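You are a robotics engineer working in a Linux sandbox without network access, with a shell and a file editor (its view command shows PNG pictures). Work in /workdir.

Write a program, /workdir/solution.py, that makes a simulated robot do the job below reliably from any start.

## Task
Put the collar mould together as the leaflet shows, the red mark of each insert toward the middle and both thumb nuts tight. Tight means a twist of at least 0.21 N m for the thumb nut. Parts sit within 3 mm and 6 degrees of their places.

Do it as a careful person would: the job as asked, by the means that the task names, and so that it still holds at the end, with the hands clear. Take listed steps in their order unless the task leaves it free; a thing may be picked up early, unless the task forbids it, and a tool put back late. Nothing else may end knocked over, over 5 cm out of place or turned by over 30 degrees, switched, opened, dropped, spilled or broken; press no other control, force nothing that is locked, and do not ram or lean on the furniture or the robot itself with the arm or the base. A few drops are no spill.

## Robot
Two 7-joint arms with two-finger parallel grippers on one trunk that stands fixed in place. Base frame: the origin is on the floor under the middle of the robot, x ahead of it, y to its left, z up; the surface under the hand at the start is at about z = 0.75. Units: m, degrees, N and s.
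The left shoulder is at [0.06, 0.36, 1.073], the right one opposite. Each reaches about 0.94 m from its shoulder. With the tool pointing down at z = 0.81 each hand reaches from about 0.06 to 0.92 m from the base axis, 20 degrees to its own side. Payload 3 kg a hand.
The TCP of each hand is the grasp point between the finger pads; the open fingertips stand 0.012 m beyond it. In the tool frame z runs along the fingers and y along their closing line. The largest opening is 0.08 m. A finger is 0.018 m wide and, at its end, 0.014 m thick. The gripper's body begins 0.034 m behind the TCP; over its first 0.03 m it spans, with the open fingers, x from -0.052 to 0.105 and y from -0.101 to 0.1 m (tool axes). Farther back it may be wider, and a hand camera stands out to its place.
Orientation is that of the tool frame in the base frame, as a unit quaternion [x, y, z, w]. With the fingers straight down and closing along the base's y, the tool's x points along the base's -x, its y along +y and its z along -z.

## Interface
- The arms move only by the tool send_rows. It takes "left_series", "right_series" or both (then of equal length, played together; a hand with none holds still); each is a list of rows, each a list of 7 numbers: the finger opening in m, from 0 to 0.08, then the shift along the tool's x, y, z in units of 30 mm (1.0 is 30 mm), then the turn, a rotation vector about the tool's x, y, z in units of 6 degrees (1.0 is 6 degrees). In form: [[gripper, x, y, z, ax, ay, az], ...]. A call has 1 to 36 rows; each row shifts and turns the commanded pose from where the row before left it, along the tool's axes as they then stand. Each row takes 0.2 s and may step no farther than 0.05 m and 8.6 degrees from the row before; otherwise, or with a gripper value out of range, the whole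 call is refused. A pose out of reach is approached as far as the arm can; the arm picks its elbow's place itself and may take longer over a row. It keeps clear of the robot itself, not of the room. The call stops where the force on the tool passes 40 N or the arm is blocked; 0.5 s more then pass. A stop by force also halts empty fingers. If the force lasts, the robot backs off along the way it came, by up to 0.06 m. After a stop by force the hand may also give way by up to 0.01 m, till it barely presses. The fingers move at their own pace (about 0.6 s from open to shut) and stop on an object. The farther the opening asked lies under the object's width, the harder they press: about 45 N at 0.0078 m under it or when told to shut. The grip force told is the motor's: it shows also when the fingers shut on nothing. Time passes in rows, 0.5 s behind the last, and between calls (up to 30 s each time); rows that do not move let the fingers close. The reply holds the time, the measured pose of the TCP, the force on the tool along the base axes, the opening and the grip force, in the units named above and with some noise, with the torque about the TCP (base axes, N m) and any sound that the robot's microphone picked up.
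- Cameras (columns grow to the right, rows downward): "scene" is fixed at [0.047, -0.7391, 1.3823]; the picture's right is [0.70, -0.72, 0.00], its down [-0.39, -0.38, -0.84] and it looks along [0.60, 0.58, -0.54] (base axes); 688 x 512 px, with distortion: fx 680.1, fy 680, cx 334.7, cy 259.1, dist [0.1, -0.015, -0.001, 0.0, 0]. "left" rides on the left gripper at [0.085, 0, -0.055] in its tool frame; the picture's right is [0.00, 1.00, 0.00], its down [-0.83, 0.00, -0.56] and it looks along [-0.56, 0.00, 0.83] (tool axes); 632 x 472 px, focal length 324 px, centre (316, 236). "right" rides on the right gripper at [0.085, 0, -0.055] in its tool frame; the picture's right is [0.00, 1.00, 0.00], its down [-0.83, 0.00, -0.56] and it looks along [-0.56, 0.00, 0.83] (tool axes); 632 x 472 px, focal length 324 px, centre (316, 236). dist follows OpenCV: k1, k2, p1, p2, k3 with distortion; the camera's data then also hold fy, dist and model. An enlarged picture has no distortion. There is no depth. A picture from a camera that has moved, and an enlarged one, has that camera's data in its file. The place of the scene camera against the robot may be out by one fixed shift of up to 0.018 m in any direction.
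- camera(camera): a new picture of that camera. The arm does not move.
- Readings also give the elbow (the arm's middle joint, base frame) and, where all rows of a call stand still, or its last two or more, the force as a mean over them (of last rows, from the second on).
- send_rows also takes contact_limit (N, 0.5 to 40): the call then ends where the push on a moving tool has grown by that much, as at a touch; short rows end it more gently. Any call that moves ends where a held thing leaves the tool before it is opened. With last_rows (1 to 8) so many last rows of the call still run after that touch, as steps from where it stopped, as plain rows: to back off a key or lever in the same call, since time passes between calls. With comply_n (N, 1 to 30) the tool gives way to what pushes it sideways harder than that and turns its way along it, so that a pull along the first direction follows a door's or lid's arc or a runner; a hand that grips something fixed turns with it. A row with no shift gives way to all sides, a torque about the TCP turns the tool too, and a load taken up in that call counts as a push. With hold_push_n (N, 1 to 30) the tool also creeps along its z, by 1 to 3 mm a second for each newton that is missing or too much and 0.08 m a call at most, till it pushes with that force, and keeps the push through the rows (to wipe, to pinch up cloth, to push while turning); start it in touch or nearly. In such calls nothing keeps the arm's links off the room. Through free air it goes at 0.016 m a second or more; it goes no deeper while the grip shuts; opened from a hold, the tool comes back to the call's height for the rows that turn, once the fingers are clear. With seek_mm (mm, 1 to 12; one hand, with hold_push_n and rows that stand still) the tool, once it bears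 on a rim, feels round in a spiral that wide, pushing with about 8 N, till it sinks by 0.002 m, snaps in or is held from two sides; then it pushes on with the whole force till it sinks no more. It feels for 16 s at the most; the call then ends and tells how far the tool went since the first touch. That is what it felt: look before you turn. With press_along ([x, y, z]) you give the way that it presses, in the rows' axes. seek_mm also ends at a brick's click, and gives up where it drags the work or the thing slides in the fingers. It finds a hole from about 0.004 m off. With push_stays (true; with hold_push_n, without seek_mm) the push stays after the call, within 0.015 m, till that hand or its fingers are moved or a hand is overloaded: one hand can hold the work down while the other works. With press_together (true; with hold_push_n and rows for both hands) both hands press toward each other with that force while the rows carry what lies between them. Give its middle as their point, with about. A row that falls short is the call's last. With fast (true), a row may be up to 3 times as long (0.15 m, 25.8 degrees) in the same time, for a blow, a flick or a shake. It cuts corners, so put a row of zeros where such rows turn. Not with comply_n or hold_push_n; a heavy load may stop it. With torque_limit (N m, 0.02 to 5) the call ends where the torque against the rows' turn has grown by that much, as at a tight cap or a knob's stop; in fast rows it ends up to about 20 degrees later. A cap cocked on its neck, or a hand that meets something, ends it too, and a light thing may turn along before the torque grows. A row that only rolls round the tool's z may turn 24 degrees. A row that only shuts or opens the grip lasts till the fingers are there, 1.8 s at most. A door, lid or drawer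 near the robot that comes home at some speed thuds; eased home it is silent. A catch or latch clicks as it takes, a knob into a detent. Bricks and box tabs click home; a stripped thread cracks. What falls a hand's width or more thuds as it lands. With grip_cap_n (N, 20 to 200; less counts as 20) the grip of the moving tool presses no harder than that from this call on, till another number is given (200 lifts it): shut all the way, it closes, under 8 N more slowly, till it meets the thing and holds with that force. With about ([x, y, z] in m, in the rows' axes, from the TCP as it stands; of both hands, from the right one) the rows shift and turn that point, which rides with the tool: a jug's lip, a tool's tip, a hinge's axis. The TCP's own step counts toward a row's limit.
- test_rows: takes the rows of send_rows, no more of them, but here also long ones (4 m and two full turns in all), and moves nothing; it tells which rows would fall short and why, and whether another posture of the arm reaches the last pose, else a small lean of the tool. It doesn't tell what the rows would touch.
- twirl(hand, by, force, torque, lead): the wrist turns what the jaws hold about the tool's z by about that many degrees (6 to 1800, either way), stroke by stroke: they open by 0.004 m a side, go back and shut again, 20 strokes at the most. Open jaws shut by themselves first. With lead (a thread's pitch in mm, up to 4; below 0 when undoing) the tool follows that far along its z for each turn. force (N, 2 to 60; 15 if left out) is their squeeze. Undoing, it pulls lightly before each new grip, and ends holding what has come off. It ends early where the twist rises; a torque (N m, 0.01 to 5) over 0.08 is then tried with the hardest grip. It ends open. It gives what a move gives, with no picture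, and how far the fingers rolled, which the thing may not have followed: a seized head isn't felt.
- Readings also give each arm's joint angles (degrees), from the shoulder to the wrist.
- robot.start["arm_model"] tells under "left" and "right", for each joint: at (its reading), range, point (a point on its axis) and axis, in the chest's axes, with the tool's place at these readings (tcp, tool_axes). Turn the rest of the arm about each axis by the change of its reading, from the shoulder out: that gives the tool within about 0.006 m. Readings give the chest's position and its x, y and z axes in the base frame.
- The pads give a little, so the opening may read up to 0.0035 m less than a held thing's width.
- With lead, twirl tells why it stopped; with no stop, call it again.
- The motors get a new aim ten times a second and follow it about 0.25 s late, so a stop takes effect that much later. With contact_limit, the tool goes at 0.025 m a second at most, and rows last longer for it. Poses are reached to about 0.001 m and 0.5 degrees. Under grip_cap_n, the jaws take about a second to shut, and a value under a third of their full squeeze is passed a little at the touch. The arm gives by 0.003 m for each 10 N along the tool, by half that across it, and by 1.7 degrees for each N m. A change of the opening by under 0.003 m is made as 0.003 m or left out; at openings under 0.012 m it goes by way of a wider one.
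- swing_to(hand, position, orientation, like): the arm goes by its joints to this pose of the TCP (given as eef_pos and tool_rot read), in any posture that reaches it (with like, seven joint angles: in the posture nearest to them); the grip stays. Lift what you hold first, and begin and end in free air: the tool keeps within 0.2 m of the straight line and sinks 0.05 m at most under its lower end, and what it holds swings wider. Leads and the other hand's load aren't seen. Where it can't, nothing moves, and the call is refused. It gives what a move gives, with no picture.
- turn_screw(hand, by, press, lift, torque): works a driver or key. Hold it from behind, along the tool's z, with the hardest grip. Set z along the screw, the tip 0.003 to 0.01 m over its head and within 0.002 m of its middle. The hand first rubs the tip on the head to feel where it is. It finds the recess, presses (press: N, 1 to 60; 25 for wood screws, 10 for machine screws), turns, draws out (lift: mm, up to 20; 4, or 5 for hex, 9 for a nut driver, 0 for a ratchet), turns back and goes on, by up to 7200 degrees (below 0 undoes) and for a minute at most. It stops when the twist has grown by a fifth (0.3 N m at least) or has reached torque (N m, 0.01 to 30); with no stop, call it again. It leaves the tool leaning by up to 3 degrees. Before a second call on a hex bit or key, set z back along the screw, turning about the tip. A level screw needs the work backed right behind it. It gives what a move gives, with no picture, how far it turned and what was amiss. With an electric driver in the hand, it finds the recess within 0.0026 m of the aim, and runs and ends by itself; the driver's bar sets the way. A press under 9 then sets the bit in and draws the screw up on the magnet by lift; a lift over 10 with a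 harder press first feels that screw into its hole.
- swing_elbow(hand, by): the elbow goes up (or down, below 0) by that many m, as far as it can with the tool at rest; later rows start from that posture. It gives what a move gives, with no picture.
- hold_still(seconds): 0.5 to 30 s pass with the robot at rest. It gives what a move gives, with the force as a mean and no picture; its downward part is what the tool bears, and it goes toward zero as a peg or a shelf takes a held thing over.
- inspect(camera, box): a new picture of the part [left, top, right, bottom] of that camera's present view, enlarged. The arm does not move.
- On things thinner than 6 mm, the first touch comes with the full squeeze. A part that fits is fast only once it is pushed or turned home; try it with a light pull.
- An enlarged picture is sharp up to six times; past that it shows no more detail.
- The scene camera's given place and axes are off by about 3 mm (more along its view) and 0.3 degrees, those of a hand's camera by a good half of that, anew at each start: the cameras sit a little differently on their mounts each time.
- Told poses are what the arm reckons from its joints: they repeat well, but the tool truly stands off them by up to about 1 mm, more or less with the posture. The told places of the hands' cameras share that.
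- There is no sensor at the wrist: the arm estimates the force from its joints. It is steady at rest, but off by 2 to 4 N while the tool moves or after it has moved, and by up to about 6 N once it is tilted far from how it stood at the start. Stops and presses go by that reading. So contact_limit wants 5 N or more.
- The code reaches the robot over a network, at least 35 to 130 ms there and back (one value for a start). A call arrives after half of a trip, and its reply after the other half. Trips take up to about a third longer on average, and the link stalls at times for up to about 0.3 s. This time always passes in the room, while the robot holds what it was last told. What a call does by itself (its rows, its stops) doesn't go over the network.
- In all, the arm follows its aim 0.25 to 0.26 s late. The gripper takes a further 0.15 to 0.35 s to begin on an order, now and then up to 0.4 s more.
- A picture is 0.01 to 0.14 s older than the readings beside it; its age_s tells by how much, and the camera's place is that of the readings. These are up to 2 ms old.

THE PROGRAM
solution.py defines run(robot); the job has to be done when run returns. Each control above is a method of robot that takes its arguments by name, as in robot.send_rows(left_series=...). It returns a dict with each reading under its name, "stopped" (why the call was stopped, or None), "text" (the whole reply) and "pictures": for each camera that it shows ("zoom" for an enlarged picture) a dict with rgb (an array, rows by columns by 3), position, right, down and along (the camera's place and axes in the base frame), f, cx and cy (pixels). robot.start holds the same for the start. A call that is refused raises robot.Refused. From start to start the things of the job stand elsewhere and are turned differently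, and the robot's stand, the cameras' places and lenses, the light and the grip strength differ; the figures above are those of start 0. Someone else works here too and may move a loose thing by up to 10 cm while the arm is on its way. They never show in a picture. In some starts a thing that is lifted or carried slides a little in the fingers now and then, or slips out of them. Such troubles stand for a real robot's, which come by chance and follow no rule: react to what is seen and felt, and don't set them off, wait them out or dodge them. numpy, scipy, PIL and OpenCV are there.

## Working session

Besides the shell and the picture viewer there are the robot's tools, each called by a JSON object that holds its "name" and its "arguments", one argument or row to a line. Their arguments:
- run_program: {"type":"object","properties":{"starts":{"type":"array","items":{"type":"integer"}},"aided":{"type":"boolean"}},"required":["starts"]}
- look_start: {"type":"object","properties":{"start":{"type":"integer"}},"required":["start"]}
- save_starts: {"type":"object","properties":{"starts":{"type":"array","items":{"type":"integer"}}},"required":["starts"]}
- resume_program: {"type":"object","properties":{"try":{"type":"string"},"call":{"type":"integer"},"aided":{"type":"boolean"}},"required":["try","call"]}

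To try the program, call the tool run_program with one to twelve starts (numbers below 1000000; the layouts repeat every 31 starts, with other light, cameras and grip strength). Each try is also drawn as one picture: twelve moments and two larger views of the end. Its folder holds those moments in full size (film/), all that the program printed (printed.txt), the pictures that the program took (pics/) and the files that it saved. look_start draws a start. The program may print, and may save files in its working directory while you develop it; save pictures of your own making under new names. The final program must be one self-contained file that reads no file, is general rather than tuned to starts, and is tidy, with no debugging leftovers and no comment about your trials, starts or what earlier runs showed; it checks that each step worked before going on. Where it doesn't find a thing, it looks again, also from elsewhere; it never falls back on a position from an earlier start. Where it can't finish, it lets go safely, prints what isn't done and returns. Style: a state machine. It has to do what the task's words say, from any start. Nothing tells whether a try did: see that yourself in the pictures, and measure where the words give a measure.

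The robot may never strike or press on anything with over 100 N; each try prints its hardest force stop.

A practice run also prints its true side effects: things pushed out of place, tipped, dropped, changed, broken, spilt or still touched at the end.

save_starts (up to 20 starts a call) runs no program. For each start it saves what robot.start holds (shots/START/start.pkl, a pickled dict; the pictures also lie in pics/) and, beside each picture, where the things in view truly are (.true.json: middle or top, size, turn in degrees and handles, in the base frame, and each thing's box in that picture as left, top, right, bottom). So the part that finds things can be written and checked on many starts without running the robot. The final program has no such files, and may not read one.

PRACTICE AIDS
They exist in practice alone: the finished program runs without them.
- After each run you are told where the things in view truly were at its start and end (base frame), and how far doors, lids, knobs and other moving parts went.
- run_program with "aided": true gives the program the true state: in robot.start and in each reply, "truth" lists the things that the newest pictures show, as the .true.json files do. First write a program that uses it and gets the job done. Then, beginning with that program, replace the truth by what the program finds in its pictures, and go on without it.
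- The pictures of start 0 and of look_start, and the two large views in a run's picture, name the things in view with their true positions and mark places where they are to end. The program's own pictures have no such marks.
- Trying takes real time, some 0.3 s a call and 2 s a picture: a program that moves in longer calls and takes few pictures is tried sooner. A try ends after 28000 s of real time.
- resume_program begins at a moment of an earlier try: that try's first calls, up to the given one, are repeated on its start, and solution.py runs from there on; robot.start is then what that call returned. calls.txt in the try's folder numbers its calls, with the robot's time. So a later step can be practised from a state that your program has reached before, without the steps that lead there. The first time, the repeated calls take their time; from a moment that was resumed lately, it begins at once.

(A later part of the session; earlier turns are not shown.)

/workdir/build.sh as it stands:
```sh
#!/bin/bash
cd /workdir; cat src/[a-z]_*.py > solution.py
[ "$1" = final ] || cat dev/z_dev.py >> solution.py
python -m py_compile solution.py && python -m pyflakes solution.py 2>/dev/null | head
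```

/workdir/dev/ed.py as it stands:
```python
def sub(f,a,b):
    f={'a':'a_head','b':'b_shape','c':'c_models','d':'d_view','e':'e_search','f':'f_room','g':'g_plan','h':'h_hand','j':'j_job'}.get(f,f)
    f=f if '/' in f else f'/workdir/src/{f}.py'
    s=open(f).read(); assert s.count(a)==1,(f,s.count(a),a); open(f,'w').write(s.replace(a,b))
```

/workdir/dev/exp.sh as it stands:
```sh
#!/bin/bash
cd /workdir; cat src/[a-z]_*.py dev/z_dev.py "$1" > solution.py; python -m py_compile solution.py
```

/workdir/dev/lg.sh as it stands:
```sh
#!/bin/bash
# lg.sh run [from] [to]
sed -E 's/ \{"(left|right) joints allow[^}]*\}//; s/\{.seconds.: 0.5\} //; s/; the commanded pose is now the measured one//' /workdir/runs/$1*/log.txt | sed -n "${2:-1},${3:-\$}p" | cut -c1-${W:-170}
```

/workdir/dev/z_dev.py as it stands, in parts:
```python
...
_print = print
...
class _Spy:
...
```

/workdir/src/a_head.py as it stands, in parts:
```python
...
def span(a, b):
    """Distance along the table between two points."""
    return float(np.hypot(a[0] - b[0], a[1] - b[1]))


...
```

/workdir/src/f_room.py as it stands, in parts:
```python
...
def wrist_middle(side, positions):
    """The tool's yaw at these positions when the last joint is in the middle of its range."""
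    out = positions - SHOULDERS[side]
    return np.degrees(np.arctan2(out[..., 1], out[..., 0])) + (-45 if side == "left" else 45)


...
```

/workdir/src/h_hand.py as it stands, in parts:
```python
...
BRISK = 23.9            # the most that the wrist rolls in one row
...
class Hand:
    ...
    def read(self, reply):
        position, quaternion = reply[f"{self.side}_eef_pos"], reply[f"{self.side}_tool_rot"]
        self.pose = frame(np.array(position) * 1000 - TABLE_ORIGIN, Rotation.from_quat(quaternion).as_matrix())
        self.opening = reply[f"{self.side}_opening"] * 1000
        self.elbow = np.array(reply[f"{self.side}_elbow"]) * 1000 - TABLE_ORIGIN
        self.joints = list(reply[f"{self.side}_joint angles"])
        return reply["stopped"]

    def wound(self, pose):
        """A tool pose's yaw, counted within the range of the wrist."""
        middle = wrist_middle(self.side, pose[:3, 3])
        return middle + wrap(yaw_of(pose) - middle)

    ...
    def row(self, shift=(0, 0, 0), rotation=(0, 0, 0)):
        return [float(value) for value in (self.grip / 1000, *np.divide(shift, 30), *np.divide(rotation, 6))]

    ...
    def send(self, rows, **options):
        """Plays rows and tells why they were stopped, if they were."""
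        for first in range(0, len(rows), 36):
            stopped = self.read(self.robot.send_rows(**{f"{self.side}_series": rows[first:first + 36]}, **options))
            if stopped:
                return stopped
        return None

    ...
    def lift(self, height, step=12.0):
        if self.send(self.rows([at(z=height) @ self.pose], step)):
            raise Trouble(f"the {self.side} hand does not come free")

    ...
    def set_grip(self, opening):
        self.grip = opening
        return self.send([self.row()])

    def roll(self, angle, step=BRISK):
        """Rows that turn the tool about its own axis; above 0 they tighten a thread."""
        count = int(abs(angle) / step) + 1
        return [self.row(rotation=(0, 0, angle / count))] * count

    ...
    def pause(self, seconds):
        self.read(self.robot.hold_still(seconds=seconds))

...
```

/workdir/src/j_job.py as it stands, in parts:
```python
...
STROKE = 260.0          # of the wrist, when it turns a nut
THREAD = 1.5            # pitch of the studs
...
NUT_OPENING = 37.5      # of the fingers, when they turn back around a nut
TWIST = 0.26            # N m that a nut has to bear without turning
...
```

```bash
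cd /workdir; W=250 dev/lg.sh 042_start63 14 30;  W=250 dev/lg.sh 042_start63 44 58; grep -n "tight" runs/042_start114/log.txt; W=200 dev/lg.sh 042_start114 | grep -A14 -m1 "^TIGHTEN"
```

```text
  leg mould base right cost 0.6 grasp (667.1 -91.4 46.0 y66.7 t0.0) goal (735.1 -9.2 0.0 y122.7 t0.0) table
APPROACH t=26 call 15
  #16 28.9 r send_5  (693.8 -215.7 209.3 y33.0 t3.8) o29.6 g0 F[1 1 0] T0.03 el[ 271 -333  570]   
  #17 30.6 r send_5  (665.9 -91.3 93.9 y67.2 t0.1) o29.6 g0 F[3 1 0] T0.07 el[ 311 -300  523]   
  #18 31.9 r swing0 {'by': 0.2} (666.2 -91.4 93.6 y67.0 t0.2) o29.6 g0 F[1 0 0] T0.07 el[ 297 -266  527]   
  #19 33.0 r hold_0 (666.3 -91.8 93.6 y67.0 t0.1) o29.6 g0 F[2 0 0] T0.08 el[ 297 -266  527]   
    fit v[8] n522 (757.5 -128.4 -0.5 y156.6 t0.0) moved [ 0.2  0.5 -0.5] share 0.93
GRASP t=33 call 20
  #21 34.5 r send_3  (668.0 -89.3 59.9 y66.5 t0.1) o29.6 g0 F[1 2 0] T0.08 el[ 309 -260  509]   
  #22 36.5 r send_3 {'contact_limit': 9} (666.3 -88.1 45.0 y66.5 t0.1) o29.6 g0 F[1 2 1] T0.03 el[ 314 -258  501]   
  #23 37.7 r send_1  (667.5 -89.0 45.2 y66.5 t0.1) o18.0 g22 F[5 1 1] T0.04 el[ 314 -258  501]   
DRAG t=38 call 23
  #24 42.1 r send_24  (678.6 41.1 44.9 y38.8 t0.3) o0.0 g18 F[ 1  1 -1] T0.01 el[ 315 -193  440]  stopped in row 19 (right hand): the held thing left the tool 
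RELEASE t=42 call 24
  #25 43.3 r send_1  (678.8 40.7 44.7 y38.8 t0.4) o29.9 g0 F[ 1  1 -1] T0.00 el[ 315 -193  440]   
  #26 44.7 r send_4  (678.5 40.8 90.2 y38.8 t0.3) o29.9 g0 F[ 1  1 -1] T-0.02 el[ 306 -199  465]   
SURVEY t=45 call 26
CHOOSE t=65 call 41
  #42 74.9 r send_3  (599.7 -290.4 379.7 y-0.2 t0.3) o79.9 g0 F[2 1 0] T0.09 el[ 126 -355  643]   
  leg mould base left cost 0.5 grasp (669.6 10.1 46.0 y-44.1 t0.0) goal (738.3 -12.3 0.0 y123.1 t0.0) table
APPROACH t=75 call 44
  #45 76.8 l send_5  (683.8 133.4 196.1 y-24.6 t3.6) o29.9 g0 F[ 1 -2  0] T0.15 el[277 294 558]   
  #46 78.3 l send_4  (670.6 10.5 94.1 y-44.0 t0.1) o29.9 g0 F[1 0 1] T0.09 el[312 246 496]   
  #47 79.4 l hold_0 (670.4 10.0 93.6 y-44.0 t0.2) o29.9 g0 F[1 0 2] T0.10 el[312 246 496]   
    fit v[13] n522 (741.0 -58.1 -1.3 y135.9 t0.0) moved [ 1.5 -1.1 -1.3] share 0.85
GRASP t=79 call 48
  #49 81.0 l send_3  (670.4 10.2 59.2 y-44.0 t0.2) o29.9 g0 F[ 0 -1  0] T0.12 el[321 241 479]   
  #50 82.2 l send_3 {'contact_limit': 9} (670.3 10.4 44.7 y-44.0 t0.4) o29.9 g0 F[ 1 -1  2] T0.20 el[325 239 470]   
  #51 83.4 l send_1  (670.3 10.5 44.8 y-44.0 t0.3) o18.0 g22 F[1 0 2] T0.22 el[325 239 470]   
DRAG t=83 call 51
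  #52 86.5 l send_12  (683.1 66.0 45.9 y-57.0 t0.3) o16.7 g22 F[-2 -5  6] T0.05 el[331 270 482]   
  #53 87.1 l send_1  (681.8 71.0 44.5 y-56.8 t0.4) o0.0 g17 F[-2  0  3] T0.07 el[330 271 483]  stopped in row 1 (left hand): the force on the tool passed its limit at 40 N (the readings are from after the stop) {'stops so far': '1, the hardest at 40 
528:PRINT the thumb nut is tight
631:PRINT the thumb nut is tight
636:PRINT the mould is together and both nuts are tight
TIGHTEN t=466 call 373
  #374 470.5 r send_13  (685.2 -31.9 72.0 y-157.2 t0.4) o30.4 g44 F[ 1 -1  1] T0.23 el[ 333 -272  479]   
  #375 474.7 r send_18 {'torque_limit': 0.26} (685.2 -31.8 71.6 y102.7 t0.4) o30.4 g44 F[0 0 1] T-0.03 el[ 311 -228  485]   
    STROKE 100 turned 100 stop 0 nut yaw -74.0 z 0.814
  #376 477.7 r send_7  (684.8 -32.0 71.9 y-157.0 t0.3) o30.0 g44 F[-2  1  1] T0.12 el[ 332 -270  480]   
  #377 482.7 r send_18 {'torque_limit': 0.26} (685.1 -31.4 71.6 y102.9 t0.6) o30.0 g44 F[1 4 1] T-0.03 el[ 310 -226  486]   
    STROKE 100 turned 100 stop 0 nut yaw -174.0 z 0.813
  #378 485.9 r send_7  (685.5 -31.7 72.5 y-157.0 t0.1) o29.7 g44 F[-2  0  0] T0.18 el[ 332 -270  479]   
  #379 490.1 r send_18 {'torque_limit': 0.26} (685.3 -32.1 72.1 y102.7 t0.1) o29.7 g44 F[-2  0  0] T0.15 el[ 310 -226  485]   
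    STROKE 100 turned 100 stop 0 nut yaw 85.0 z 0.813
  #380 493.2 r send_7  (685.0 -32.0 72.3 y-156.9 t0.2) o29.7 g44 F[-1  0  2] T0.14 el[ 333 -271  479]   
  #381 496.4 r send_18 {'torque_limit': 0.26} (685.1 -31.8 72.2 y147.4 t0.1) o29.7 g44 F[ 0 -1  2] T0.04 el[ 322 -249  484]  stopped in row 11 (right hand): the torque grew by the amount asked 
    STROKE 100 turned 55 stop 1 nut yaw 28.0 z 0.813
  #382 499.2 r send_5  (684.9 -32.0 72.3 y-157.2 t0.5) o30.0 g44 F[0 1 1] T0.06 el[ 335 -276  478]   
  #383 500.5 r send_18 {'torque_limit': 0.26} (684.6 -31.8 72.3 y-166.7 t0.3) o29.7 g44 F[0 1 1] T-0.13 el[ 333 -272  479]  stopped in row 4 (right hand): the torque grew by the amount asked 
```

```bash
cd /workdir; cat > dev/x14.py <<'E'
def run(robot):
    robot = _Spy(robot)
    h = Hand(robot, SIDE); h.grip = 0.0
    def nut():
        ts = [t for t in _T['truth'] if t['name'] == 'thumb nut']
        t = min(ts, key=lambda t: span(np.array(t['centre']) * 1000, h.pose[:3, 3])); return t['yaw'], [t['yaw'] for t in _T['truth'] if t['name'] == 'mould base']
    yaw0 = wrist_middle(SIDE, h.pose[:3, 3]) + 130
    def regrip():
        h.grip = NUT_OPENING; rows = [h.row()] + h.roll(h.wound(h.pose) - yaw0); h.grip = 0.0; h.send(rows + [h.row()])
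    def stroke(angle, step, lim):
        y = h.wound(h.pose); r = robot.send_rows(**{SIDE + '_series': [h.row()] + h.roll(angle, step)}, torque_limit=lim); s = h.read(r)
        return round(y - h.wound(h.pose)), bool(s), nut(), [(k, v) for k, v in r.items() if 'sound' in k or 'hear' in k]
    h.pause(0.5); _print('nut', nut())
    for step, lim in [(5, 0.42)] * 3 + [(5, 0.5)] * 3 + [(5, 0.6)] * 3 + [(5, 0.75)] * 2 + [(5, 2)] * 2 + [(23.9, 0.6)] * 2 + [(23.9, 2)] * 8 + [(5, 0.42)] * 2:
        regrip(); n = nut()[0]; _print(step, lim, 'regrip', n, stroke(110, step, lim))
    h.set_grip(45); h.lift(45)
SIDE = 'right'
E
dev/exp.sh dev/x14.py
```

```text
(no output)
```

{"name": "resume_program", "arguments": {
  "try": "042_start114",
  "call": 383,
  "aided": true
}}

```text
start 114: the program ran to its end; ended at 652 s after 53 calls; force stops 1, the hardest at 40 N; side effects: none; picture: runs/043_start114/film.png
truly, at the start (base frame, m): mould base middle [0.745, 0.164, 0.785], turned -92.0 degrees; cavity insert middle [0.656, 0.192, 0.763], turned -93.0 degrees; core pin middle [0.752, -0.088, 0.774], turned -90.0 degrees; guide pin middle [0.696, -0.231, 0.77], turned -44.0 degrees; cavity insert middle [0.729, 0.368, 0.763], turned -75.0 degrees; core pin middle [0.752, -0.127, 0.774], turned -90.0 degrees; guide pin middle [0.875, -0.206, 0.77], turned 59.0 degrees; cover plate middle [0.585, 0.273, 0.756], turned 92.0 degrees; sprue bush middle [0.601, -0.01, 0.761], turned -144.0 degrees; thumb nut middle [0.63, -0.283, 0.759], turned 50.0 degrees; thumb nut middle [0.643, -0.343, 0.759], turned -54.0 degrees; pin block middle [0.752, -0.172, 0.758], turned -90.0 degrees
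truly, at the end (base frame, m): mould base middle [0.687, 0.066, 0.785], turned -92.0 degrees; cavity insert middle [0.688, 0.102, 0.779], turned -91.0 degrees; core pin middle [0.686, 0.03, 0.786], turned -92.0 degrees; guide pin middle [0.685, -0.008, 0.786], turned -45.0 degrees; cavity insert middle [0.686, 0.03, 0.779], turned 89.0 degrees; core pin middle [0.688, 0.102, 0.786], turned -94.0 degrees; guide pin middle [0.689, 0.139, 0.786], turned 43.0 degrees; cover plate middle [0.687, 0.066, 0.798], turned 88.0 degrees; sprue bush middle [0.687, 0.066, 0.804], turned -161.0 degrees; thumb nut middle [0.684, -0.032, 0.813], turned 10.0 degrees; pin block middle [0.751, -0.172, 0.758], turned -90.0 degrees; leaflet middle [0.931, 0.037, 0.883], turned -92.0 degrees
nut (27.0, [-91.0])
5 0.42 regrip 32.0 (10, True, (26.0, [-91.0]), [])
5 0.42 regrip 32.0 (9, True, (27.0, [-91.0]), [])
5 0.42 regrip 27.0 (16, True, (22.0, [-91.0]), [])
5 0.5 regrip 22.0 (109, False, (17.0, [-91.0]), [])
5 0.5 regrip 17.0 (109, False, (16.0, [-91.0]), [])
5 0.5 regrip 16.0 (2, True, (16.0, [-91.0]), [])
5 0.6 regrip 16.0 (22, True, (15.0, [-91.0]), [])
5 0.6 regrip 15.0 (23, True, (15.0, [-91.0]), [])
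5 0.6 regrip 15.0 (109, False, (14.0, [-91.0]), [])
5 0.75 regrip 14.0 (24, True, (14.0, [-91.0]), [])
5 0.75 regrip 14.0 (110, False, (13.0, [-91.0]), [])
5 2 regrip 13.0 (110, False, (12.0, [-91.0]), [])
5 2 regrip 12.0 (110, False, (11.0, [-91.0]), [])
23.9 0.6 regrip 11.0 (26, True, (11.0, [-91.0]), [])
23.9 0.6 regrip 11.0 (31, True, (12.0, [-91.0]), [])
23.9 2 regrip 12.0 (71, True, (11.0, [-91.0]), [])
23.9 2 regrip 11.0 (110, False, (11.0, [-91.0]), [])
23.9 2 regrip 11.0 (111, False, (11.0, [-91.0]), [])
23.9 2 regrip 11.0 (110, False, (11.0, [-91.0]), [])
23.9 2 regrip 11.0 (110, False, (11.0, [-91.0]), [])
23.9 2 regrip 11.0 (110, False, (11.0, [-92.0]), [])
23.9 2 regrip 11.0 (111, False, (10.0, [-92.0]), [])
23.9 2 regrip 10.0 (110, False, (10.0, [-92.0]), [])
5 0.42 regrip 10.0 (4, True, (10.0, [-92.0]), [])
5 0.42 regrip 10.0 (2, True, (10.0, [-92.0]), [])
```

```bash
cd /workdir/dev; python - <<'E'
from ed import sub
sub('j','THREAD = 1.5            # pitch of the studs','THREAD = 1.3            # pitch of the studs')
sub('j','''TWIST = 0.26            # N m that a nut has to bear without turning
''','''TWIST = 0.26            # N m that a nut has to bear without turning
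FIRM_TWIST = 0.6        # N m with which it is tightened, unless the fingers slip before
''')
sub('j','/ THREAD * 360 + 200','/ THREAD * 360 + 450')
sub('j','if left < (500 if stopped else 0) or angle < 60:','if left < (700 if stopped else 0) or angle < 60:')
sub('j','''        for step in (5, BRISK, BRISK, BRISK):   # a weak grip that slips in a slow stroke still drives a brisk one
            if self.stroke(110, step, torque_limit=1.6 * TWIST)[1]:
                break
''','''        self.stroke(STROKE, BRISK, torque_limit=0.45)       # slipping fingers drive the nut better in a brisk stroke
        self.stroke(90, 5, torque_limit=FIRM_TWIST)
''')
E
cd ..; ./build.sh; sed -n '/def stroke/,/def recover/p' src/j_job.py
```

```text
    def stroke(self, angle, step, **options):
        """Takes a new grip on the nut and turns it on. Returns how far the wrist turned, and whether the twist stopped it."""
        hand, yaw = self.hand, self.hand.wound(self.target)
        if abs(hand.wound(hand.pose) - yaw) > 1.5:
            hand.grip = NUT_OPENING
            rows = [hand.row()] + hand.roll(hand.wound(hand.pose) - yaw)
            hand.grip = 0.0
            hand.send(rows + [hand.row()])
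        if abs(hand.opening - NUT.width) > 3:
            raise Trouble("the fingers do not hold the nut")
        sink = np.clip(hand.pose[2, 3] - self.target[2, 3], 0, THREAD * angle / 360)
        stopped = hand.send([hand.row((0, 0, sink))] + hand.roll(angle, step), **options)
        if stopped and "torque" not in stopped:
            raise Trouble(f"the nut cannot be turned: {stopped}")
        return yaw - hand.wound(hand.pose), bool(stopped)

    def take_nut(self):
        """Takes hold of the nut that stands on its stud, with the wrist wound back for a full stroke."""
        seat = self.loose_nut()
        place = self.lost_at = (self.base.pose @ seat.offset)[:3, 3]
        costs = {side: min(strain(side, tool_at(place, wrist_middle(side, place))), span(place, SHOULDERS[side]))
                 + 0.3 * (side != self.hand.side) for side in self.hands}
        self.take_turn(min(costs, key=costs.get))
        hand, yaw = self.hand, wrist_middle(self.hand.side, place) + STROKE / 2
        hand.grip = NUT_OPENING + 5
        hand.travel(tool_at(place + UP * (NUT.hold + 40), yaw), Relief(self.things))
        pose = self.examine(seat)
        if not seat.filled:
            raise Trouble("the nut is not on its stud")
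        tool = tool_at(pose[:3, 3] + UP * NUT.hold, yaw)
        hand.move(at(z=16) @ tool, step=15)
        hand.move(tool, step=5, contact_limit=9)
        hand.set_grip(0.0)
        self.target = at(z=NUT_DOWN - 1 - seat.offset[2, 3]) @ tool
        return self.run_down

    def run_down(self):
        """Spins the nut down its stud, stroke by stroke, until it meets the plate."""
        left = (self.loose_nut().offset[2, 3] - NUT_DOWN) / THREAD * 360 + 450
        left -= self.stroke(STROKE, BRISK, torque_limit=0.35, hold_push_n=4)[0]
        for _ in range(14):
            angle, stopped = self.stroke(STROKE, BRISK, torque_limit=0.35)
            left -= angle
            if left < (700 if stopped else 0) or angle < 60:
                break
        return self.tighten

    def tighten(self):
        """Turns the nut slowly until it has twice withstood the twist, then firmly, and looks whether it is down."""
        hand, seat, borne = self.hand, self.loose_nut(), 0
        for _ in range(14):
            angle, stopped = self.stroke(100, 6, torque_limit=TWIST)
            borne += stopped and angle < 35
            if borne == 2:
                break
        self.stroke(STROKE, BRISK, torque_limit=0.45)       # slipping fingers drive the nut better in a brisk stroke
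        self.stroke(90, 5, torque_limit=FIRM_TWIST)
        hand.set_grip(NUT_OPENING + 5)
        hand.lift(45)
        seat.offset = at(*seat.offset[:2, 3], NUT_DOWN)
        self.examine(seat)
        if not seat.filled or seat.offset[2, 3] > NUT_DOWN + 2 or borne < 2:
            raise Trouble("the nut is not tight")
        seat.tight = True
        print("the thumb nut is tight")
        return self.choose

    # states for when things go wrong, and the last one

    def recover(self):
```

{"name": "run_program", "arguments": {
  "starts": [124,126,127,128,129,131,133,135,136,137,138,139],
  "aided": true
}}

```text
start 124: the program ran to its end; ended at 453 s after 340 calls; force stops 0; side effects: none; picture: runs/044_start124/film.png
truly, at the start (base frame, m): mould base middle [0.618, -0.021, 0.785], turned -171.0 degrees; cavity insert middle [0.708, 0.147, 0.763], turned -9.0 degrees; core pin middle [0.574, -0.21, 0.774], turned -67.0 degrees; guide pin middle [0.652, -0.431, 0.77], turned 163.0 degrees; cavity insert middle [0.631, 0.192, 0.763], turned 97.0 degrees; core pin middle [0.59, -0.246, 0.774], turned -67.0 degrees; guide pin middle [0.73, -0.332, 0.77], turned 75.0 degrees; cover plate middle [0.522, 0.239, 0.756], turned -98.0 degrees; sprue bush middle [0.617, -0.54, 0.761], turned -39.0 degrees; thumb nut middle [0.493, -0.287, 0.759], turned 87.0 degrees; thumb nut middle [0.603, -0.449, 0.759], turned -137.0 degrees; pin block middle [0.607, -0.288, 0.758], turned -67.0 degrees; leaflet middle [0.865, -0.107, 0.883], turned -91.0 degrees
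truly, at the end (base frame, m): mould base middle [0.618, -0.022, 0.785], turned -171.0 degrees; cavity insert middle [0.582, -0.027, 0.779], turned 9.0 degrees; core pin middle [0.582, -0.027, 0.786], turned -66.0 degrees; guide pin middle [0.545, -0.033, 0.786], turned 156.0 degrees; cavity insert middle [0.654, -0.016, 0.779], turned -171.0 degrees; core pin middle [0.654, -0.016, 0.786], turned -66.0 degrees; guide pin middle [0.691, -0.01, 0.786], turned 69.0 degrees; cover plate middle [0.618, -0.022, 0.798], turned -171.0 degrees; sprue bush middle [0.618, -0.022, 0.804], turned -30.0 degrees; thumb nut middle [0.521, -0.037, 0.813], turned 65.0 degrees; thumb nut middle [0.715, -0.006, 0.813], turned -154.0 degrees; pin block middle [0.607, -0.288, 0.758], turned -67.0 degrees; leaflet middle [0.865, -0.107, 0.883], turned -91.0 degrees
the cavity insert is in its place
the cavity insert is in its place
the core pin is in its place
the core pin is in its place
the guide pin is in its place
the guide pin is in its place
the cover plate is in its place
the sprue bush is in its place
the thumb nut is in its place
the thumb nut is tight
the thumb nut is in its place
the thumb nut is tight
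the mould is together and both nuts are tight
t=453

start 126: the program ran to its end; ended at 639 s after 470 calls; force stops 0; side effects: none; picture: runs/044_start126/film.png
truly, at the start (base frame, m): mould base middle [0.694, -0.025, 0.785], turned -82.0 degrees; cavity insert middle [0.557, 0.062, 0.763], turned -110.0 degrees; core pin middle [0.741, -0.191, 0.774], turned -91.0 degrees; guide pin middle [0.671, -0.332, 0.77], turned 153.0 degrees; cavity insert middle [0.845, 0.257, 0.763], turned 34.0 degrees; core pin middle [0.74, -0.23, 0.774], turned -91.0 degrees; guide pin middle [0.537, 0.002, 0.77], turned -120.0 degrees; cover plate middle [0.582, 0.24, 0.756], turned -97.0 degrees; sprue bush middle [0.559, -0.164, 0.761], turned 164.0 degrees; thumb nut middle [0.61, -0.337, 0.759], turned -155.0 degrees; thumb nut middle [0.66, -0.43, 0.759], turned -117.0 degrees; pin block middle [0.739, -0.275, 0.758], turned -91.0 degrees; leaflet middle [0.897, -0.052, 0.883], turned -91.0 degrees
truly, at the end (base frame, m): mould base middle [0.694, -0.025, 0.785], turned -82.0 degrees; core pin middle [0.69, 0.011, 0.786], turned -83.0 degrees; guide pin middle [0.685, 0.048, 0.786], turned 158.0 degrees; core pin middle [0.699, -0.061, 0.786], turned -83.0 degrees; guide pin middle [0.704, -0.099, 0.786], turned -113.0 degrees; cover plate middle [0.695, -0.025, 0.798], turned -83.0 degrees; sprue bush middle [0.695, -0.024, 0.804], turned 92.0 degrees; thumb nut middle [0.707, -0.122, 0.813], turned -175.0 degrees; thumb nut middle [0.681, 0.072, 0.813], turned -131.0 degrees; pin block middle [0.739, -0.275, 0.758], turned -91.0 degrees
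carry: the left hand did not get through: stopped in row 3 (left hand): the held thing left the tool; the commanded pose is now the measured one
the cavity insert is in its place
the cavity insert is in its place
the core pin is in its place
the core pin is in its place
the guide pin is in its place
the guide pin is in its place
the cover plate is in its place
carry: the left hand did not get through: stopped in row 3 (left hand): the held thing left the tool; the commanded pose is now the measured one
the sprue bush is in its place
the thumb nut is in its place
the thumb nut is tight
the thumb nut is in its place
the thumb nut is tight
the mould is together and both nuts are tight
t=639

start 127: the program ran to its end; ended at 996 s after 734 calls; force stops 0; side effects: none; picture: runs/044_start127/film.png
truly, at the start (base frame, m): mould base middle [0.672, -0.081, 0.785], turned -90.0 degrees; cavity insert middle [0.561, -0.081, 0.763], turned -19.0 degrees; core pin middle [0.685, -0.272, 0.774], turned -90.0 degrees; guide pin middle [0.741, -0.415, 0.77], turned 92.0 degrees; cavity insert middle [0.697, 0.126, 0.763], turned -121.0 degrees; core pin middle [0.685, -0.311, 0.774], turned -90.0 degrees; guide pin middle [0.827, -0.366, 0.77], turned 14.0 degrees; cover plate middle [0.773, 0.293, 0.756], turned 26.0 degrees; sprue bush middle [0.763, -0.181, 0.761], turned 80.0 degrees; thumb nut middle [0.604, -0.24, 0.759], turned -23.0 degrees; thumb nut middle [0.537, -0.378, 0.759], turned -35.0 degrees; pin block middle [0.685, -0.356, 0.758], turned -90.0 degrees
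truly, at the end (base frame, m): mould base middle [0.665, -0.08, 0.785], turned -89.0 degrees; core pin middle [0.666, -0.116, 0.787], turned -90.0 degrees; guide pin middle [0.666, -0.154, 0.787], turned 94.0 degrees; core pin middle [0.665, -0.044, 0.787], turned -89.0 degrees; guide pin middle [0.664, -0.006, 0.787], turned 46.0 degrees; cover plate middle [0.664, -0.08, 0.798], turned 91.0 degrees; sprue bush middle [0.665, -0.08, 0.804], turned 104.0 degrees; thumb nut middle [0.666, -0.178, 0.813], turned -44.0 degrees; thumb nut middle [0.664, 0.018, 0.813], turned -62.0 degrees; pin block middle [0.685, -0.356, 0.758], turned -90.0 degrees
the cavity insert is in its place
aim: the cavity insert has slipped from the fingers
carry: the left hand did not get through: stopped in row 1 (left hand): the held thing left the tool; the commanded pose is now the measured one
the cavity insert is in its place
the core pin is in its place
the core pin is in its place
the guide pin is in its place
the guide pin is in its place
the cover plate is in its place
carry: the right hand did not get through: stopped in row 3 (right hand): the held thing left the tool; the commanded pose is now the measured one
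the sprue bush is in its place
the thumb nut is in its place
the thumb nut is tight
the thumb nut is in its place
the thumb nut is tight
the mould is together and both nuts are tight
t=996

start 128: the program ran to its end; ended at 574 s after 404 calls; force stops 0; side effects: none; picture: runs/044_start128/film.png
truly, at the start (base frame, m): mould base middle [0.597, 0.012, 0.785], turned -35.0 degrees; cavity insert middle [0.633, 0.331, 0.763], turned 50.0 degrees; core pin middle [0.701, -0.209, 0.774], turned -102.0 degrees; guide pin middle [0.609, -0.22, 0.77], turned -16.0 degrees; cavity insert middle [0.56, 0.446, 0.763], turned 66.0 degrees; core pin middle [0.693, -0.247, 0.774], turned -102.0 degrees; guide pin middle [0.628, -0.135, 0.77], turned 113.0 degrees; cover plate middle [0.603, 0.224, 0.756], turned -16.0 degrees; sprue bush middle [0.718, -0.15, 0.761], turned 31.0 degrees; thumb nut middle [0.529, -0.14, 0.759], turned -57.0 degrees; thumb nut middle [0.579, -0.365, 0.759], turned 129.0 degrees; pin block middle [0.683, -0.291, 0.758], turned -102.0 degrees; leaflet middle [0.856, -0.064, 0.883], turned -89.0 degrees
truly, at the end (base frame, m): mould base middle [0.596, 0.012, 0.785], turned -35.0 degrees; cavity insert middle [0.567, 0.032, 0.779], turned -35.0 degrees; core pin middle [0.566, 0.032, 0.786], turned -95.0 degrees; guide pin middle [0.535, 0.054, 0.786], turned -6.0 degrees; cavity insert middle [0.626, -0.009, 0.779], turned 145.0 degrees; core pin middle [0.626, -0.009, 0.786], turned -92.0 degrees; guide pin middle [0.657, -0.031, 0.786], turned 139.0 degrees; cover plate middle [0.596, 0.011, 0.798], turned -35.0 degrees; sprue bush middle [0.596, 0.011, 0.804], turned 42.0 degrees; thumb nut middle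 [0.677, -0.045, 0.813], turned -87.0 degrees; thumb nut middle [0.516, 0.068, 0.813], turned 114.0 degrees; pin block middle [0.683, -0.291, 0.758], turned -102.0 degrees; leaflet middle [0.856, -0.064, 0.883], turned -89.0 degrees
the cavity insert is in its place
the cavity insert is in its place
the core pin is in its place
the core pin is in its place
the guide pin is in its place
the guide pin is in its place
carry: the left hand did not get through: stopped in row 4 (left hand): the held thing left the tool; the commanded pose is now the measured one
the cover plate is in its place
the sprue bush is in its place
the thumb nut is in its place
the thumb nut is tight
the thumb nut is in its place
the thumb nut is tight
the mould is together and both nuts are tight
t=574

start 129: the program ran to its end; ended at 562 s after 389 calls; force stops 0; side effects: none; picture: runs/044_start129/film.png
truly, at the start (base frame, m): mould base middle [0.59, -0.032, 0.785], turned 101.0 degrees; cavity insert middle [0.667, 0.144, 0.763], turned -167.0 degrees; core pin middle [0.627, -0.196, 0.774], turned -85.0 degrees; guide pin middle [0.788, -0.403, 0.77], turned 153.0 degrees; cavity insert middle [0.802, 0.239, 0.763], turned -16.0 degrees; core pin middle [0.63, -0.235, 0.774], turned -85.0 degrees; guide pin middle [0.56, -0.355, 0.77], turned 161.0 degrees; cover plate middle [0.521, 0.241, 0.756], turned -105.0 degrees; sprue bush middle [0.485, -0.451, 0.761], turned 160.0 degrees; thumb nut middle [0.745, -0.318, 0.759], turned -92.0 degrees; thumb nut middle [0.512, -0.332, 0.759], turned 137.0 degrees; pin block middle [0.634, -0.28, 0.758], turned -85.0 degrees; leaflet middle [0.848, -0.028, 0.883], turned -84.0 degrees
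truly, at the end (base frame, m): mould base middle [0.59, -0.032, 0.785], turned 100.0 degrees; core pin middle [0.596, -0.067, 0.786], turned -79.0 degrees; guide pin middle [0.576, 0.041, 0.786], turned 149.0 degrees; core pin middle [0.583, 0.004, 0.786], turned -80.0 degrees; guide pin middle [0.603, -0.104, 0.786], turned 156.0 degrees; cover plate middle [0.59, -0.032, 0.798], turned -80.0 degrees; sprue bush middle [0.59, -0.032, 0.804], turned 155.0 degrees; thumb nut middle [0.572, 0.065, 0.813], turned -105.0 degrees; thumb nut middle [0.607, -0.128, 0.813], turned 100.0 degrees; pin block middle [0.634, -0.28, 0.758], turned -85.0 degrees
the cavity insert is in its place
the cavity insert is in its place
the core pin is in its place
the core pin is in its place
the guide pin is in its place
the guide pin is in its place
the cover plate is in its place
the sprue bush is in its place
the thumb nut is in its place
the thumb nut is tight
the thumb nut is in its place
the thumb nut is tight
the mould is together and both nuts are tight
t=562

start 131: the program ran to its end; ended at 667 s after 481 calls; force stops 0; side effects: none; picture: runs/044_start131/film.png
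truly, at the start (base frame, m): mould base middle [0.657, 0.048, 0.785], turned -80.0 degrees; cavity insert middle [0.754, 0.269, 0.763], turned -12.0 degrees; core pin middle [0.632, -0.146, 0.774], turned -88.0 degrees; guide pin middle [0.771, 0.096, 0.77], turned -17.0 degrees; cavity insert middle [0.663, 0.275, 0.763], turned 77.0 degrees; core pin middle [0.633, -0.185, 0.774], turned -88.0 degrees; guide pin middle [0.539, -0.239, 0.77], turned -99.0 degrees; cover plate middle [0.569, 0.308, 0.756], turned 91.0 degrees; sprue bush middle [0.539, -0.022, 0.761], turned 146.0 degrees; thumb nut middle [0.791, -0.208, 0.759], turned 165.0 degrees; thumb nut middle [0.717, -0.328, 0.759], turned -146.0 degrees; pin block middle [0.634, -0.23, 0.758], turned -88.0 degrees; leaflet middle [0.906, 0.061, 0.883], turned -92.0 degrees
truly, at the end (base frame, m): mould base middle [0.657, 0.048, 0.785], turned -80.0 degrees; cavity insert middle [0.651, 0.084, 0.779], turned -80.0 degrees; core pin middle [0.664, 0.013, 0.786], turned -80.0 degrees; guide pin middle [0.645, 0.121, 0.786], turned -67.0 degrees; cavity insert middle [0.664, 0.013, 0.779], turned 100.0 degrees; core pin middle [0.651, 0.084, 0.786], turned 163.0 degrees; guide pin middle [0.67, -0.025, 0.786], turned -89.0 degrees; cover plate middle [0.658, 0.048, 0.798], turned 100.0 degrees; sprue bush middle [0.658, 0.048, 0.804], turned 141.0 degrees; thumb nut middle [0.674, -0.048, 0.813], turned 145.0 degrees; thumb nut middle [0.64, 0.145, 0.813], turned -156.0 degrees; pin block middle [0.634, -0.23, 0.758], turned -88.0 degrees
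the cavity insert is in its place
carry: the left hand did not get through: stopped in row 3 (left hand): the held thing left the tool; the commanded pose is now the measured one
the cavity insert is in its place
carry: the right hand did not get through: stopped in row 4 (right hand): the held thing left the tool; the commanded pose is now the measured one
the core pin is in its place
the core pin is in its place
the guide pin is in its place
the guide pin is in its place
the cover plate is in its place
the sprue bush is in its place
the thumb nut is in its place
the thumb nut is tight
the thumb nut is in its place
the thumb nut is tight
the mould is together and both nuts are tight
t=667

start 133: the program ran to its end; ended at 562 s after 385 calls; force stops 0; side effects: none; picture: runs/044_start133/film.png
truly, at the start (base frame, m): mould base middle [0.708, 0.093, 0.785], turned -70.0 degrees; cavity insert middle [0.68, 0.306, 0.763], turned -6.0 degrees; core pin middle [0.68, -0.068, 0.774], turned -94.0 degrees; guide pin middle [0.751, -0.223, 0.77], turned 77.0 degrees; cavity insert middle [0.708, 0.436, 0.763], turned -87.0 degrees; core pin middle [0.677, -0.107, 0.774], turned -94.0 degrees; guide pin middle [0.535, -0.065, 0.77], turned -148.0 degrees; cover plate middle [0.555, 0.402, 0.756], turned -90.0 degrees; sprue bush middle [0.777, -0.181, 0.761], turned 133.0 degrees; thumb nut middle [0.572, 0.162, 0.759], turned 100.0 degrees; thumb nut middle [0.589, -0.106, 0.759], turned 5.0 degrees; pin block middle [0.674, -0.152, 0.758], turned -94.0 degrees
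truly, at the end (base frame, m): mould base middle [0.682, 0.095, 0.785], turned -70.0 degrees; core pin middle [0.694, 0.061, 0.786], turned -86.0 degrees; guide pin middle [0.657, 0.164, 0.786], turned 82.0 degrees; cavity insert middle [0.694, 0.061, 0.779], turned 110.0 degrees; core pin middle [0.67, 0.129, 0.786], turned -85.0 degrees; guide pin middle [0.707, 0.025, 0.786], turned -144.0 degrees; cover plate middle [0.683, 0.094, 0.798], turned -70.0 degrees; sprue bush middle [0.683, 0.094, 0.804], turned 138.0 degrees; thumb nut middle [0.648, 0.187, 0.813], turned 62.0 degrees; thumb nut middle [0.716, 0.003, 0.813], turned -20.0 degrees; pin block middle [0.674, -0.152, 0.758], turned -94.0 degrees
the cavity insert is in its place
the cavity insert is in its place
the core pin is in its place
the core pin is in its place
the guide pin is in its place
the guide pin is in its place
the cover plate is in its place
the sprue bush is in its place
the thumb nut is in its place
the thumb nut is tight
the thumb nut is in its place
the thumb nut is tight
the mould is together and both nuts are tight
t=562

start 135: the program ran to its end; ended at 990 s after 680 calls; force stops 0; side effects: none; picture: runs/044_start135/film.png
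truly, at the start (base frame, m): mould base middle [0.808, 0.057, 0.785], turned -74.0 degrees; cavity insert middle [0.843, 0.239, 0.763], turned 49.0 degrees; core pin middle [0.674, -0.158, 0.774], turned -51.0 degrees; guide pin middle [0.836, -0.142, 0.77], turned -77.0 degrees; cavity insert middle [0.781, 0.481, 0.763], turned 15.0 degrees; core pin middle [0.699, -0.189, 0.774], turned -51.0 degrees; guide pin middle [0.652, 0.053, 0.77], turned -26.0 degrees; cover plate middle [0.677, 0.411, 0.756], turned -94.0 degrees; sprue bush middle [0.645, 0.008, 0.761], turned -83.0 degrees; thumb nut middle [0.868, -0.324, 0.759], turned 122.0 degrees; thumb nut middle [0.84, -0.415, 0.759], turned 120.0 degrees; pin block middle [0.727, -0.224, 0.758], turned -51.0 degrees
truly, at the end (base frame, m): mould base middle [0.769, 0.016, 0.785], turned -87.0 degrees; cavity insert middle [0.767, 0.052, 0.779], turned -87.0 degrees; core pin middle [0.771, -0.02, 0.786], turned -58.0 degrees; guide pin middle [0.765, 0.09, 0.787], turned -75.0 degrees; core pin middle [0.768, 0.053, 0.786], turned -57.0 degrees; guide pin middle [0.772, -0.057, 0.787], turned 36.0 degrees; cover plate middle [0.769, 0.016, 0.798], turned -88.0 degrees; sprue bush middle [0.634, 0.021, 0.761], turned -102.0 degrees; thumb nut middle [0.868, -0.324, 0.759], turned 122.0 degrees; thumb nut middle [0.84, -0.415, 0.759], turned 120.0 degrees; pin block middle [0.727, -0.224, 0.758], turned -51.0 degrees
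the cavity insert is in its place
the cavity insert is in its place
the core pin is in its place
the core pin is in its place
the guide pin is in its place
the guide pin is in its place
the cover plate is in its place
carry: the left hand did not get through: stopped in row 3 (left hand): the held thing left the tool; the commanded pose is now the measured one
the sprue bush is not where it was
survey: the left hand fell short
survey: the left hand fell short
survey: the left hand fell short
survey: the left hand fell short
survey: the left hand fell short
survey: the left hand fell short
survey: the left hand fell short
survey: the left hand fell short
survey: the left hand fell short
survey: the left hand fell short
survey: the left hand fell short
survey: the left hand fell short
survey: the left hand fell short
survey: the left hand fell short
survey: the left hand fell short
survey: the left hand fell short
survey: the left hand fell short
survey: the left hand fell short
survey: the left hand fell short
survey: the left hand fell short
survey: the left hand fell short
survey: the left hand fell short
survey: the left hand fell short
survey: the left hand fell short
not done: placing a sprue bush, placing a thumb nut, placing a thumb nut, tightening a thumb nut, tightening a thumb nut
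t=990

start 136: the program ran to its end; ended at 497 s after 350 calls; force stops 0; side effects: none; picture: runs/044_start136/film.png
truly, at the start (base frame, m): mould base middle [0.66, 0.171, 0.785], turned 168.0 degrees; cavity insert middle [0.739, 0.302, 0.763], turned 155.0 degrees; core pin middle [0.673, -0.013, 0.774], turned -82.0 degrees; guide pin middle [0.53, -0.137, 0.77], turned 67.0 degrees; cavity insert middle [0.756, 0.379, 0.763], turned 178.0 degrees; core pin middle [0.678, -0.051, 0.774], turned -82.0 degrees; guide pin middle [0.563, 0.049, 0.77], turned -89.0 degrees; cover plate middle [0.567, 0.45, 0.756], turned -96.0 degrees; sprue bush middle [0.797, -0.149, 0.761], turned 13.0 degrees; thumb nut middle [0.643, 0.042, 0.759], turned -160.0 degrees; thumb nut middle [0.581, -0.268, 0.759], turned -144.0 degrees; pin block middle [0.684, -0.096, 0.758], turned -82.0 degrees
truly, at the end (base frame, m): mould base middle [0.659, 0.171, 0.785], turned 168.0 degrees; core pin middle [0.694, 0.164, 0.786], turned -87.0 degrees; guide pin middle [0.587, 0.187, 0.786], turned 70.0 degrees; guide pin middle [0.731, 0.156, 0.786], turned -86.0 degrees; cover plate middle [0.659, 0.171, 0.798], turned -12.0 degrees; sprue bush middle [0.659, 0.171, 0.804], turned 16.0 degrees; thumb nut middle [0.755, 0.151, 0.813], turned 174.0 degrees; thumb nut middle [0.564, 0.192, 0.813], turned -168.0 degrees; pin block middle [0.684, -0.096, 0.758], turned -82.0 degrees
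the cavity insert is in its place
the cavity insert is in its place
the core pin is in its place
the core pin is in its place
the guide pin is in its place
the guide pin is in its place
the cover plate is in its place
the sprue bush is in its place
the thumb nut is in its place
the thumb nut is tight
the thumb nut is in its place
the thumb nut is tight
the mould is together and both nuts are tight
t=498

start 137: the program ran to its end; ended at 613 s after 443 calls; force stops 0; side effects: none; picture: runs/044_start137/film.png
truly, at the start (base frame, m): mould base middle [0.758, 0.067, 0.785], turned -95.0 degrees; cavity insert middle [0.764, 0.297, 0.763], turned 2.0 degrees; core pin middle [0.675, -0.151, 0.774], turned -72.0 degrees; guide pin middle [0.764, -0.369, 0.77], turned 5.0 degrees; cavity insert middle [0.791, 0.385, 0.763], turned 22.0 degrees; core pin middle [0.687, -0.188, 0.774], turned -72.0 degrees; guide pin middle [0.698, -0.401, 0.77], turned -90.0 degrees; cover plate middle [0.627, 0.195, 0.756], turned -94.0 degrees; sprue bush middle [0.801, -0.098, 0.761], turned -79.0 degrees; thumb nut middle [0.642, -0.02, 0.759], turned 64.0 degrees; thumb nut middle [0.587, -0.168, 0.759], turned 45.0 degrees; pin block middle [0.701, -0.231, 0.758], turned -72.0 degrees
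truly, at the end (base frame, m): mould base middle [0.718, 0.003, 0.785], turned -94.0 degrees; core pin middle [0.716, -0.032, 0.786], turned -64.0 degrees; guide pin middle [0.713, -0.07, 0.786], turned 2.0 degrees; core pin middle [0.721, 0.04, 0.786], turned -64.0 degrees; guide pin middle [0.724, 0.077, 0.786], turned -94.0 degrees; cover plate middle [0.718, 0.003, 0.798], turned -95.0 degrees; sprue bush middle [0.718, 0.003, 0.804], turned -113.0 degrees; thumb nut middle [0.726, 0.101, 0.813], turned 35.0 degrees; thumb nut middle [0.711, -0.094, 0.813], turned 7.0 degrees; pin block middle [0.7, -0.231, 0.758], turned -72.0 degrees
the cavity insert is in its place
the cavity insert is in its place
the core pin is in its place
the core pin is in its place
the guide pin is in its place
the guide pin is in its place
the cover plate is not where it was
the cover plate is in its place
the sprue bush is in its place
the thumb nut is in its place
the thumb nut is tight
the thumb nut is in its place
the thumb nut is tight
the mould is together and both nuts are tight
t=613

start 138: the program ran to its end; ended at 522 s after 363 calls; force stops 0; side effects: none; picture: runs/044_start138/film.png
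truly, at the start (base frame, m): mould base middle [0.645, -0.043, 0.785], turned -13.0 degrees; cavity insert middle [0.736, 0.171, 0.763], turned -32.0 degrees; core pin middle [0.654, -0.194, 0.774], turned -116.0 degrees; guide pin middle [0.751, -0.315, 0.77], turned 5.0 degrees; cavity insert middle [0.804, 0.299, 0.763], turned 28.0 degrees; core pin middle [0.637, -0.229, 0.774], turned -116.0 degrees; guide pin middle [0.797, -0.282, 0.77], turned -150.0 degrees; cover plate middle [0.572, 0.212, 0.756], turned -84.0 degrees; sprue bush middle [0.685, -0.402, 0.761], turned -164.0 degrees; thumb nut middle [0.613, -0.427, 0.759], turned 129.0 degrees; thumb nut middle [0.767, -0.453, 0.759], turned -150.0 degrees; pin block middle [0.618, -0.27, 0.758], turned -116.0 degrees
truly, at the end (base frame, m): mould base middle [0.645, -0.043, 0.785], turned -14.0 degrees; core pin middle [0.68, -0.052, 0.786], turned -119.0 degrees; guide pin middle [0.717, -0.061, 0.786], turned 6.0 degrees; cavity insert middle [0.61, -0.034, 0.779], turned -14.0 degrees; core pin middle [0.61, -0.035, 0.786], turned -119.0 degrees; guide pin middle [0.573, -0.026, 0.786], turned -163.0 degrees; cover plate middle [0.645, -0.044, 0.798], turned -14.0 degrees; sprue bush middle [0.645, -0.044, 0.804], turned -162.0 degrees; thumb nut middle [0.74, -0.066, 0.813], turned 103.0 degrees; thumb nut middle [0.55, -0.02, 0.813], turned -173.0 degrees; pin block middle [0.618, -0.27, 0.758], turned -116.0 degrees
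the cavity insert is in its place
the cavity insert is in its place
the core pin is in its place
the core pin is in its place
the guide pin is in its place
the guide pin is in its place
the cover plate is in its place
the sprue bush is in its place
the thumb nut is in its place
the thumb nut is tight
the thumb nut is in its place
the thumb nut is tight
the mould is together and both nuts are tight
t=522

start 139: the program ran to its end; ended at 596 s after 426 calls; force stops 2, the hardest at 40 N; side effects: none; picture: runs/044_start139/film.png
truly, at the start (base frame, m): mould base middle [0.599, 0.031, 0.785], turned 6.0 degrees; cavity insert middle [0.689, 0.14, 0.763], turned -96.0 degrees; core pin middle [0.492, -0.099, 0.774], turned -76.0 degrees; guide pin middle [0.719, -0.072, 0.77], turned 113.0 degrees; cavity insert middle [0.687, 0.328, 0.763], turned 91.0 degrees; core pin middle [0.502, -0.137, 0.774], turned -76.0 degrees; guide pin middle [0.689, -0.143, 0.77], turned 3.0 degrees; cover plate middle [0.575, 0.253, 0.756], turned -95.0 degrees; sprue bush middle [0.662, -0.061, 0.761], turned -136.0 degrees; thumb nut middle [0.734, -0.229, 0.759], turned 106.0 degrees; thumb nut middle [0.635, -0.26, 0.759], turned 170.0 degrees; pin block middle [0.513, -0.181, 0.758], turned -76.0 degrees; leaflet middle [0.854, 0.054, 0.883], turned -93.0 degrees
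truly, at the end (base frame, m): mould base middle [0.598, 0.03, 0.785], turned 5.0 degrees; cavity insert middle [0.634, 0.034, 0.779], turned -174.0 degrees; core pin middle [0.562, 0.027, 0.786], turned -70.0 degrees; guide pin middle [0.672, 0.038, 0.786], turned 119.0 degrees; cavity insert middle [0.563, 0.027, 0.779], turned 5.0 degrees; core pin middle [0.634, 0.034, 0.786], turned -69.0 degrees; guide pin middle [0.525, 0.024, 0.786], turned -6.0 degrees; cover plate middle [0.599, 0.03, 0.798], turned -175.0 degrees; sprue bush middle [0.598, 0.03, 0.804], turned -145.0 degrees; thumb nut middle [0.501, 0.021, 0.813], turned 80.0 degrees; thumb nut middle [0.696, 0.04, 0.813], turned 152.0 degrees; pin block middle [0.513, -0.181, 0.758], turned -76.0 degrees
the cavity insert is in its place
the cavity insert is in its place
the core pin is in its place
the core pin is in its place
the guide pin is in its place
the guide pin is in its place
the cover plate is in its place
the sprue bush is in its place
the thumb nut is in its place
run_down: the nut cannot be turned: stopped in row 8 (right hand): the force on the tool passed its limit at 40 N (the readings are from after the stop); the commanded pose is now the measured one
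run_down: the fingers do not hold the nut
the thumb nut is tight
the thumb nut is in its place
the thumb nut is tight
the mould is together and both nuts are tight
t=596
```

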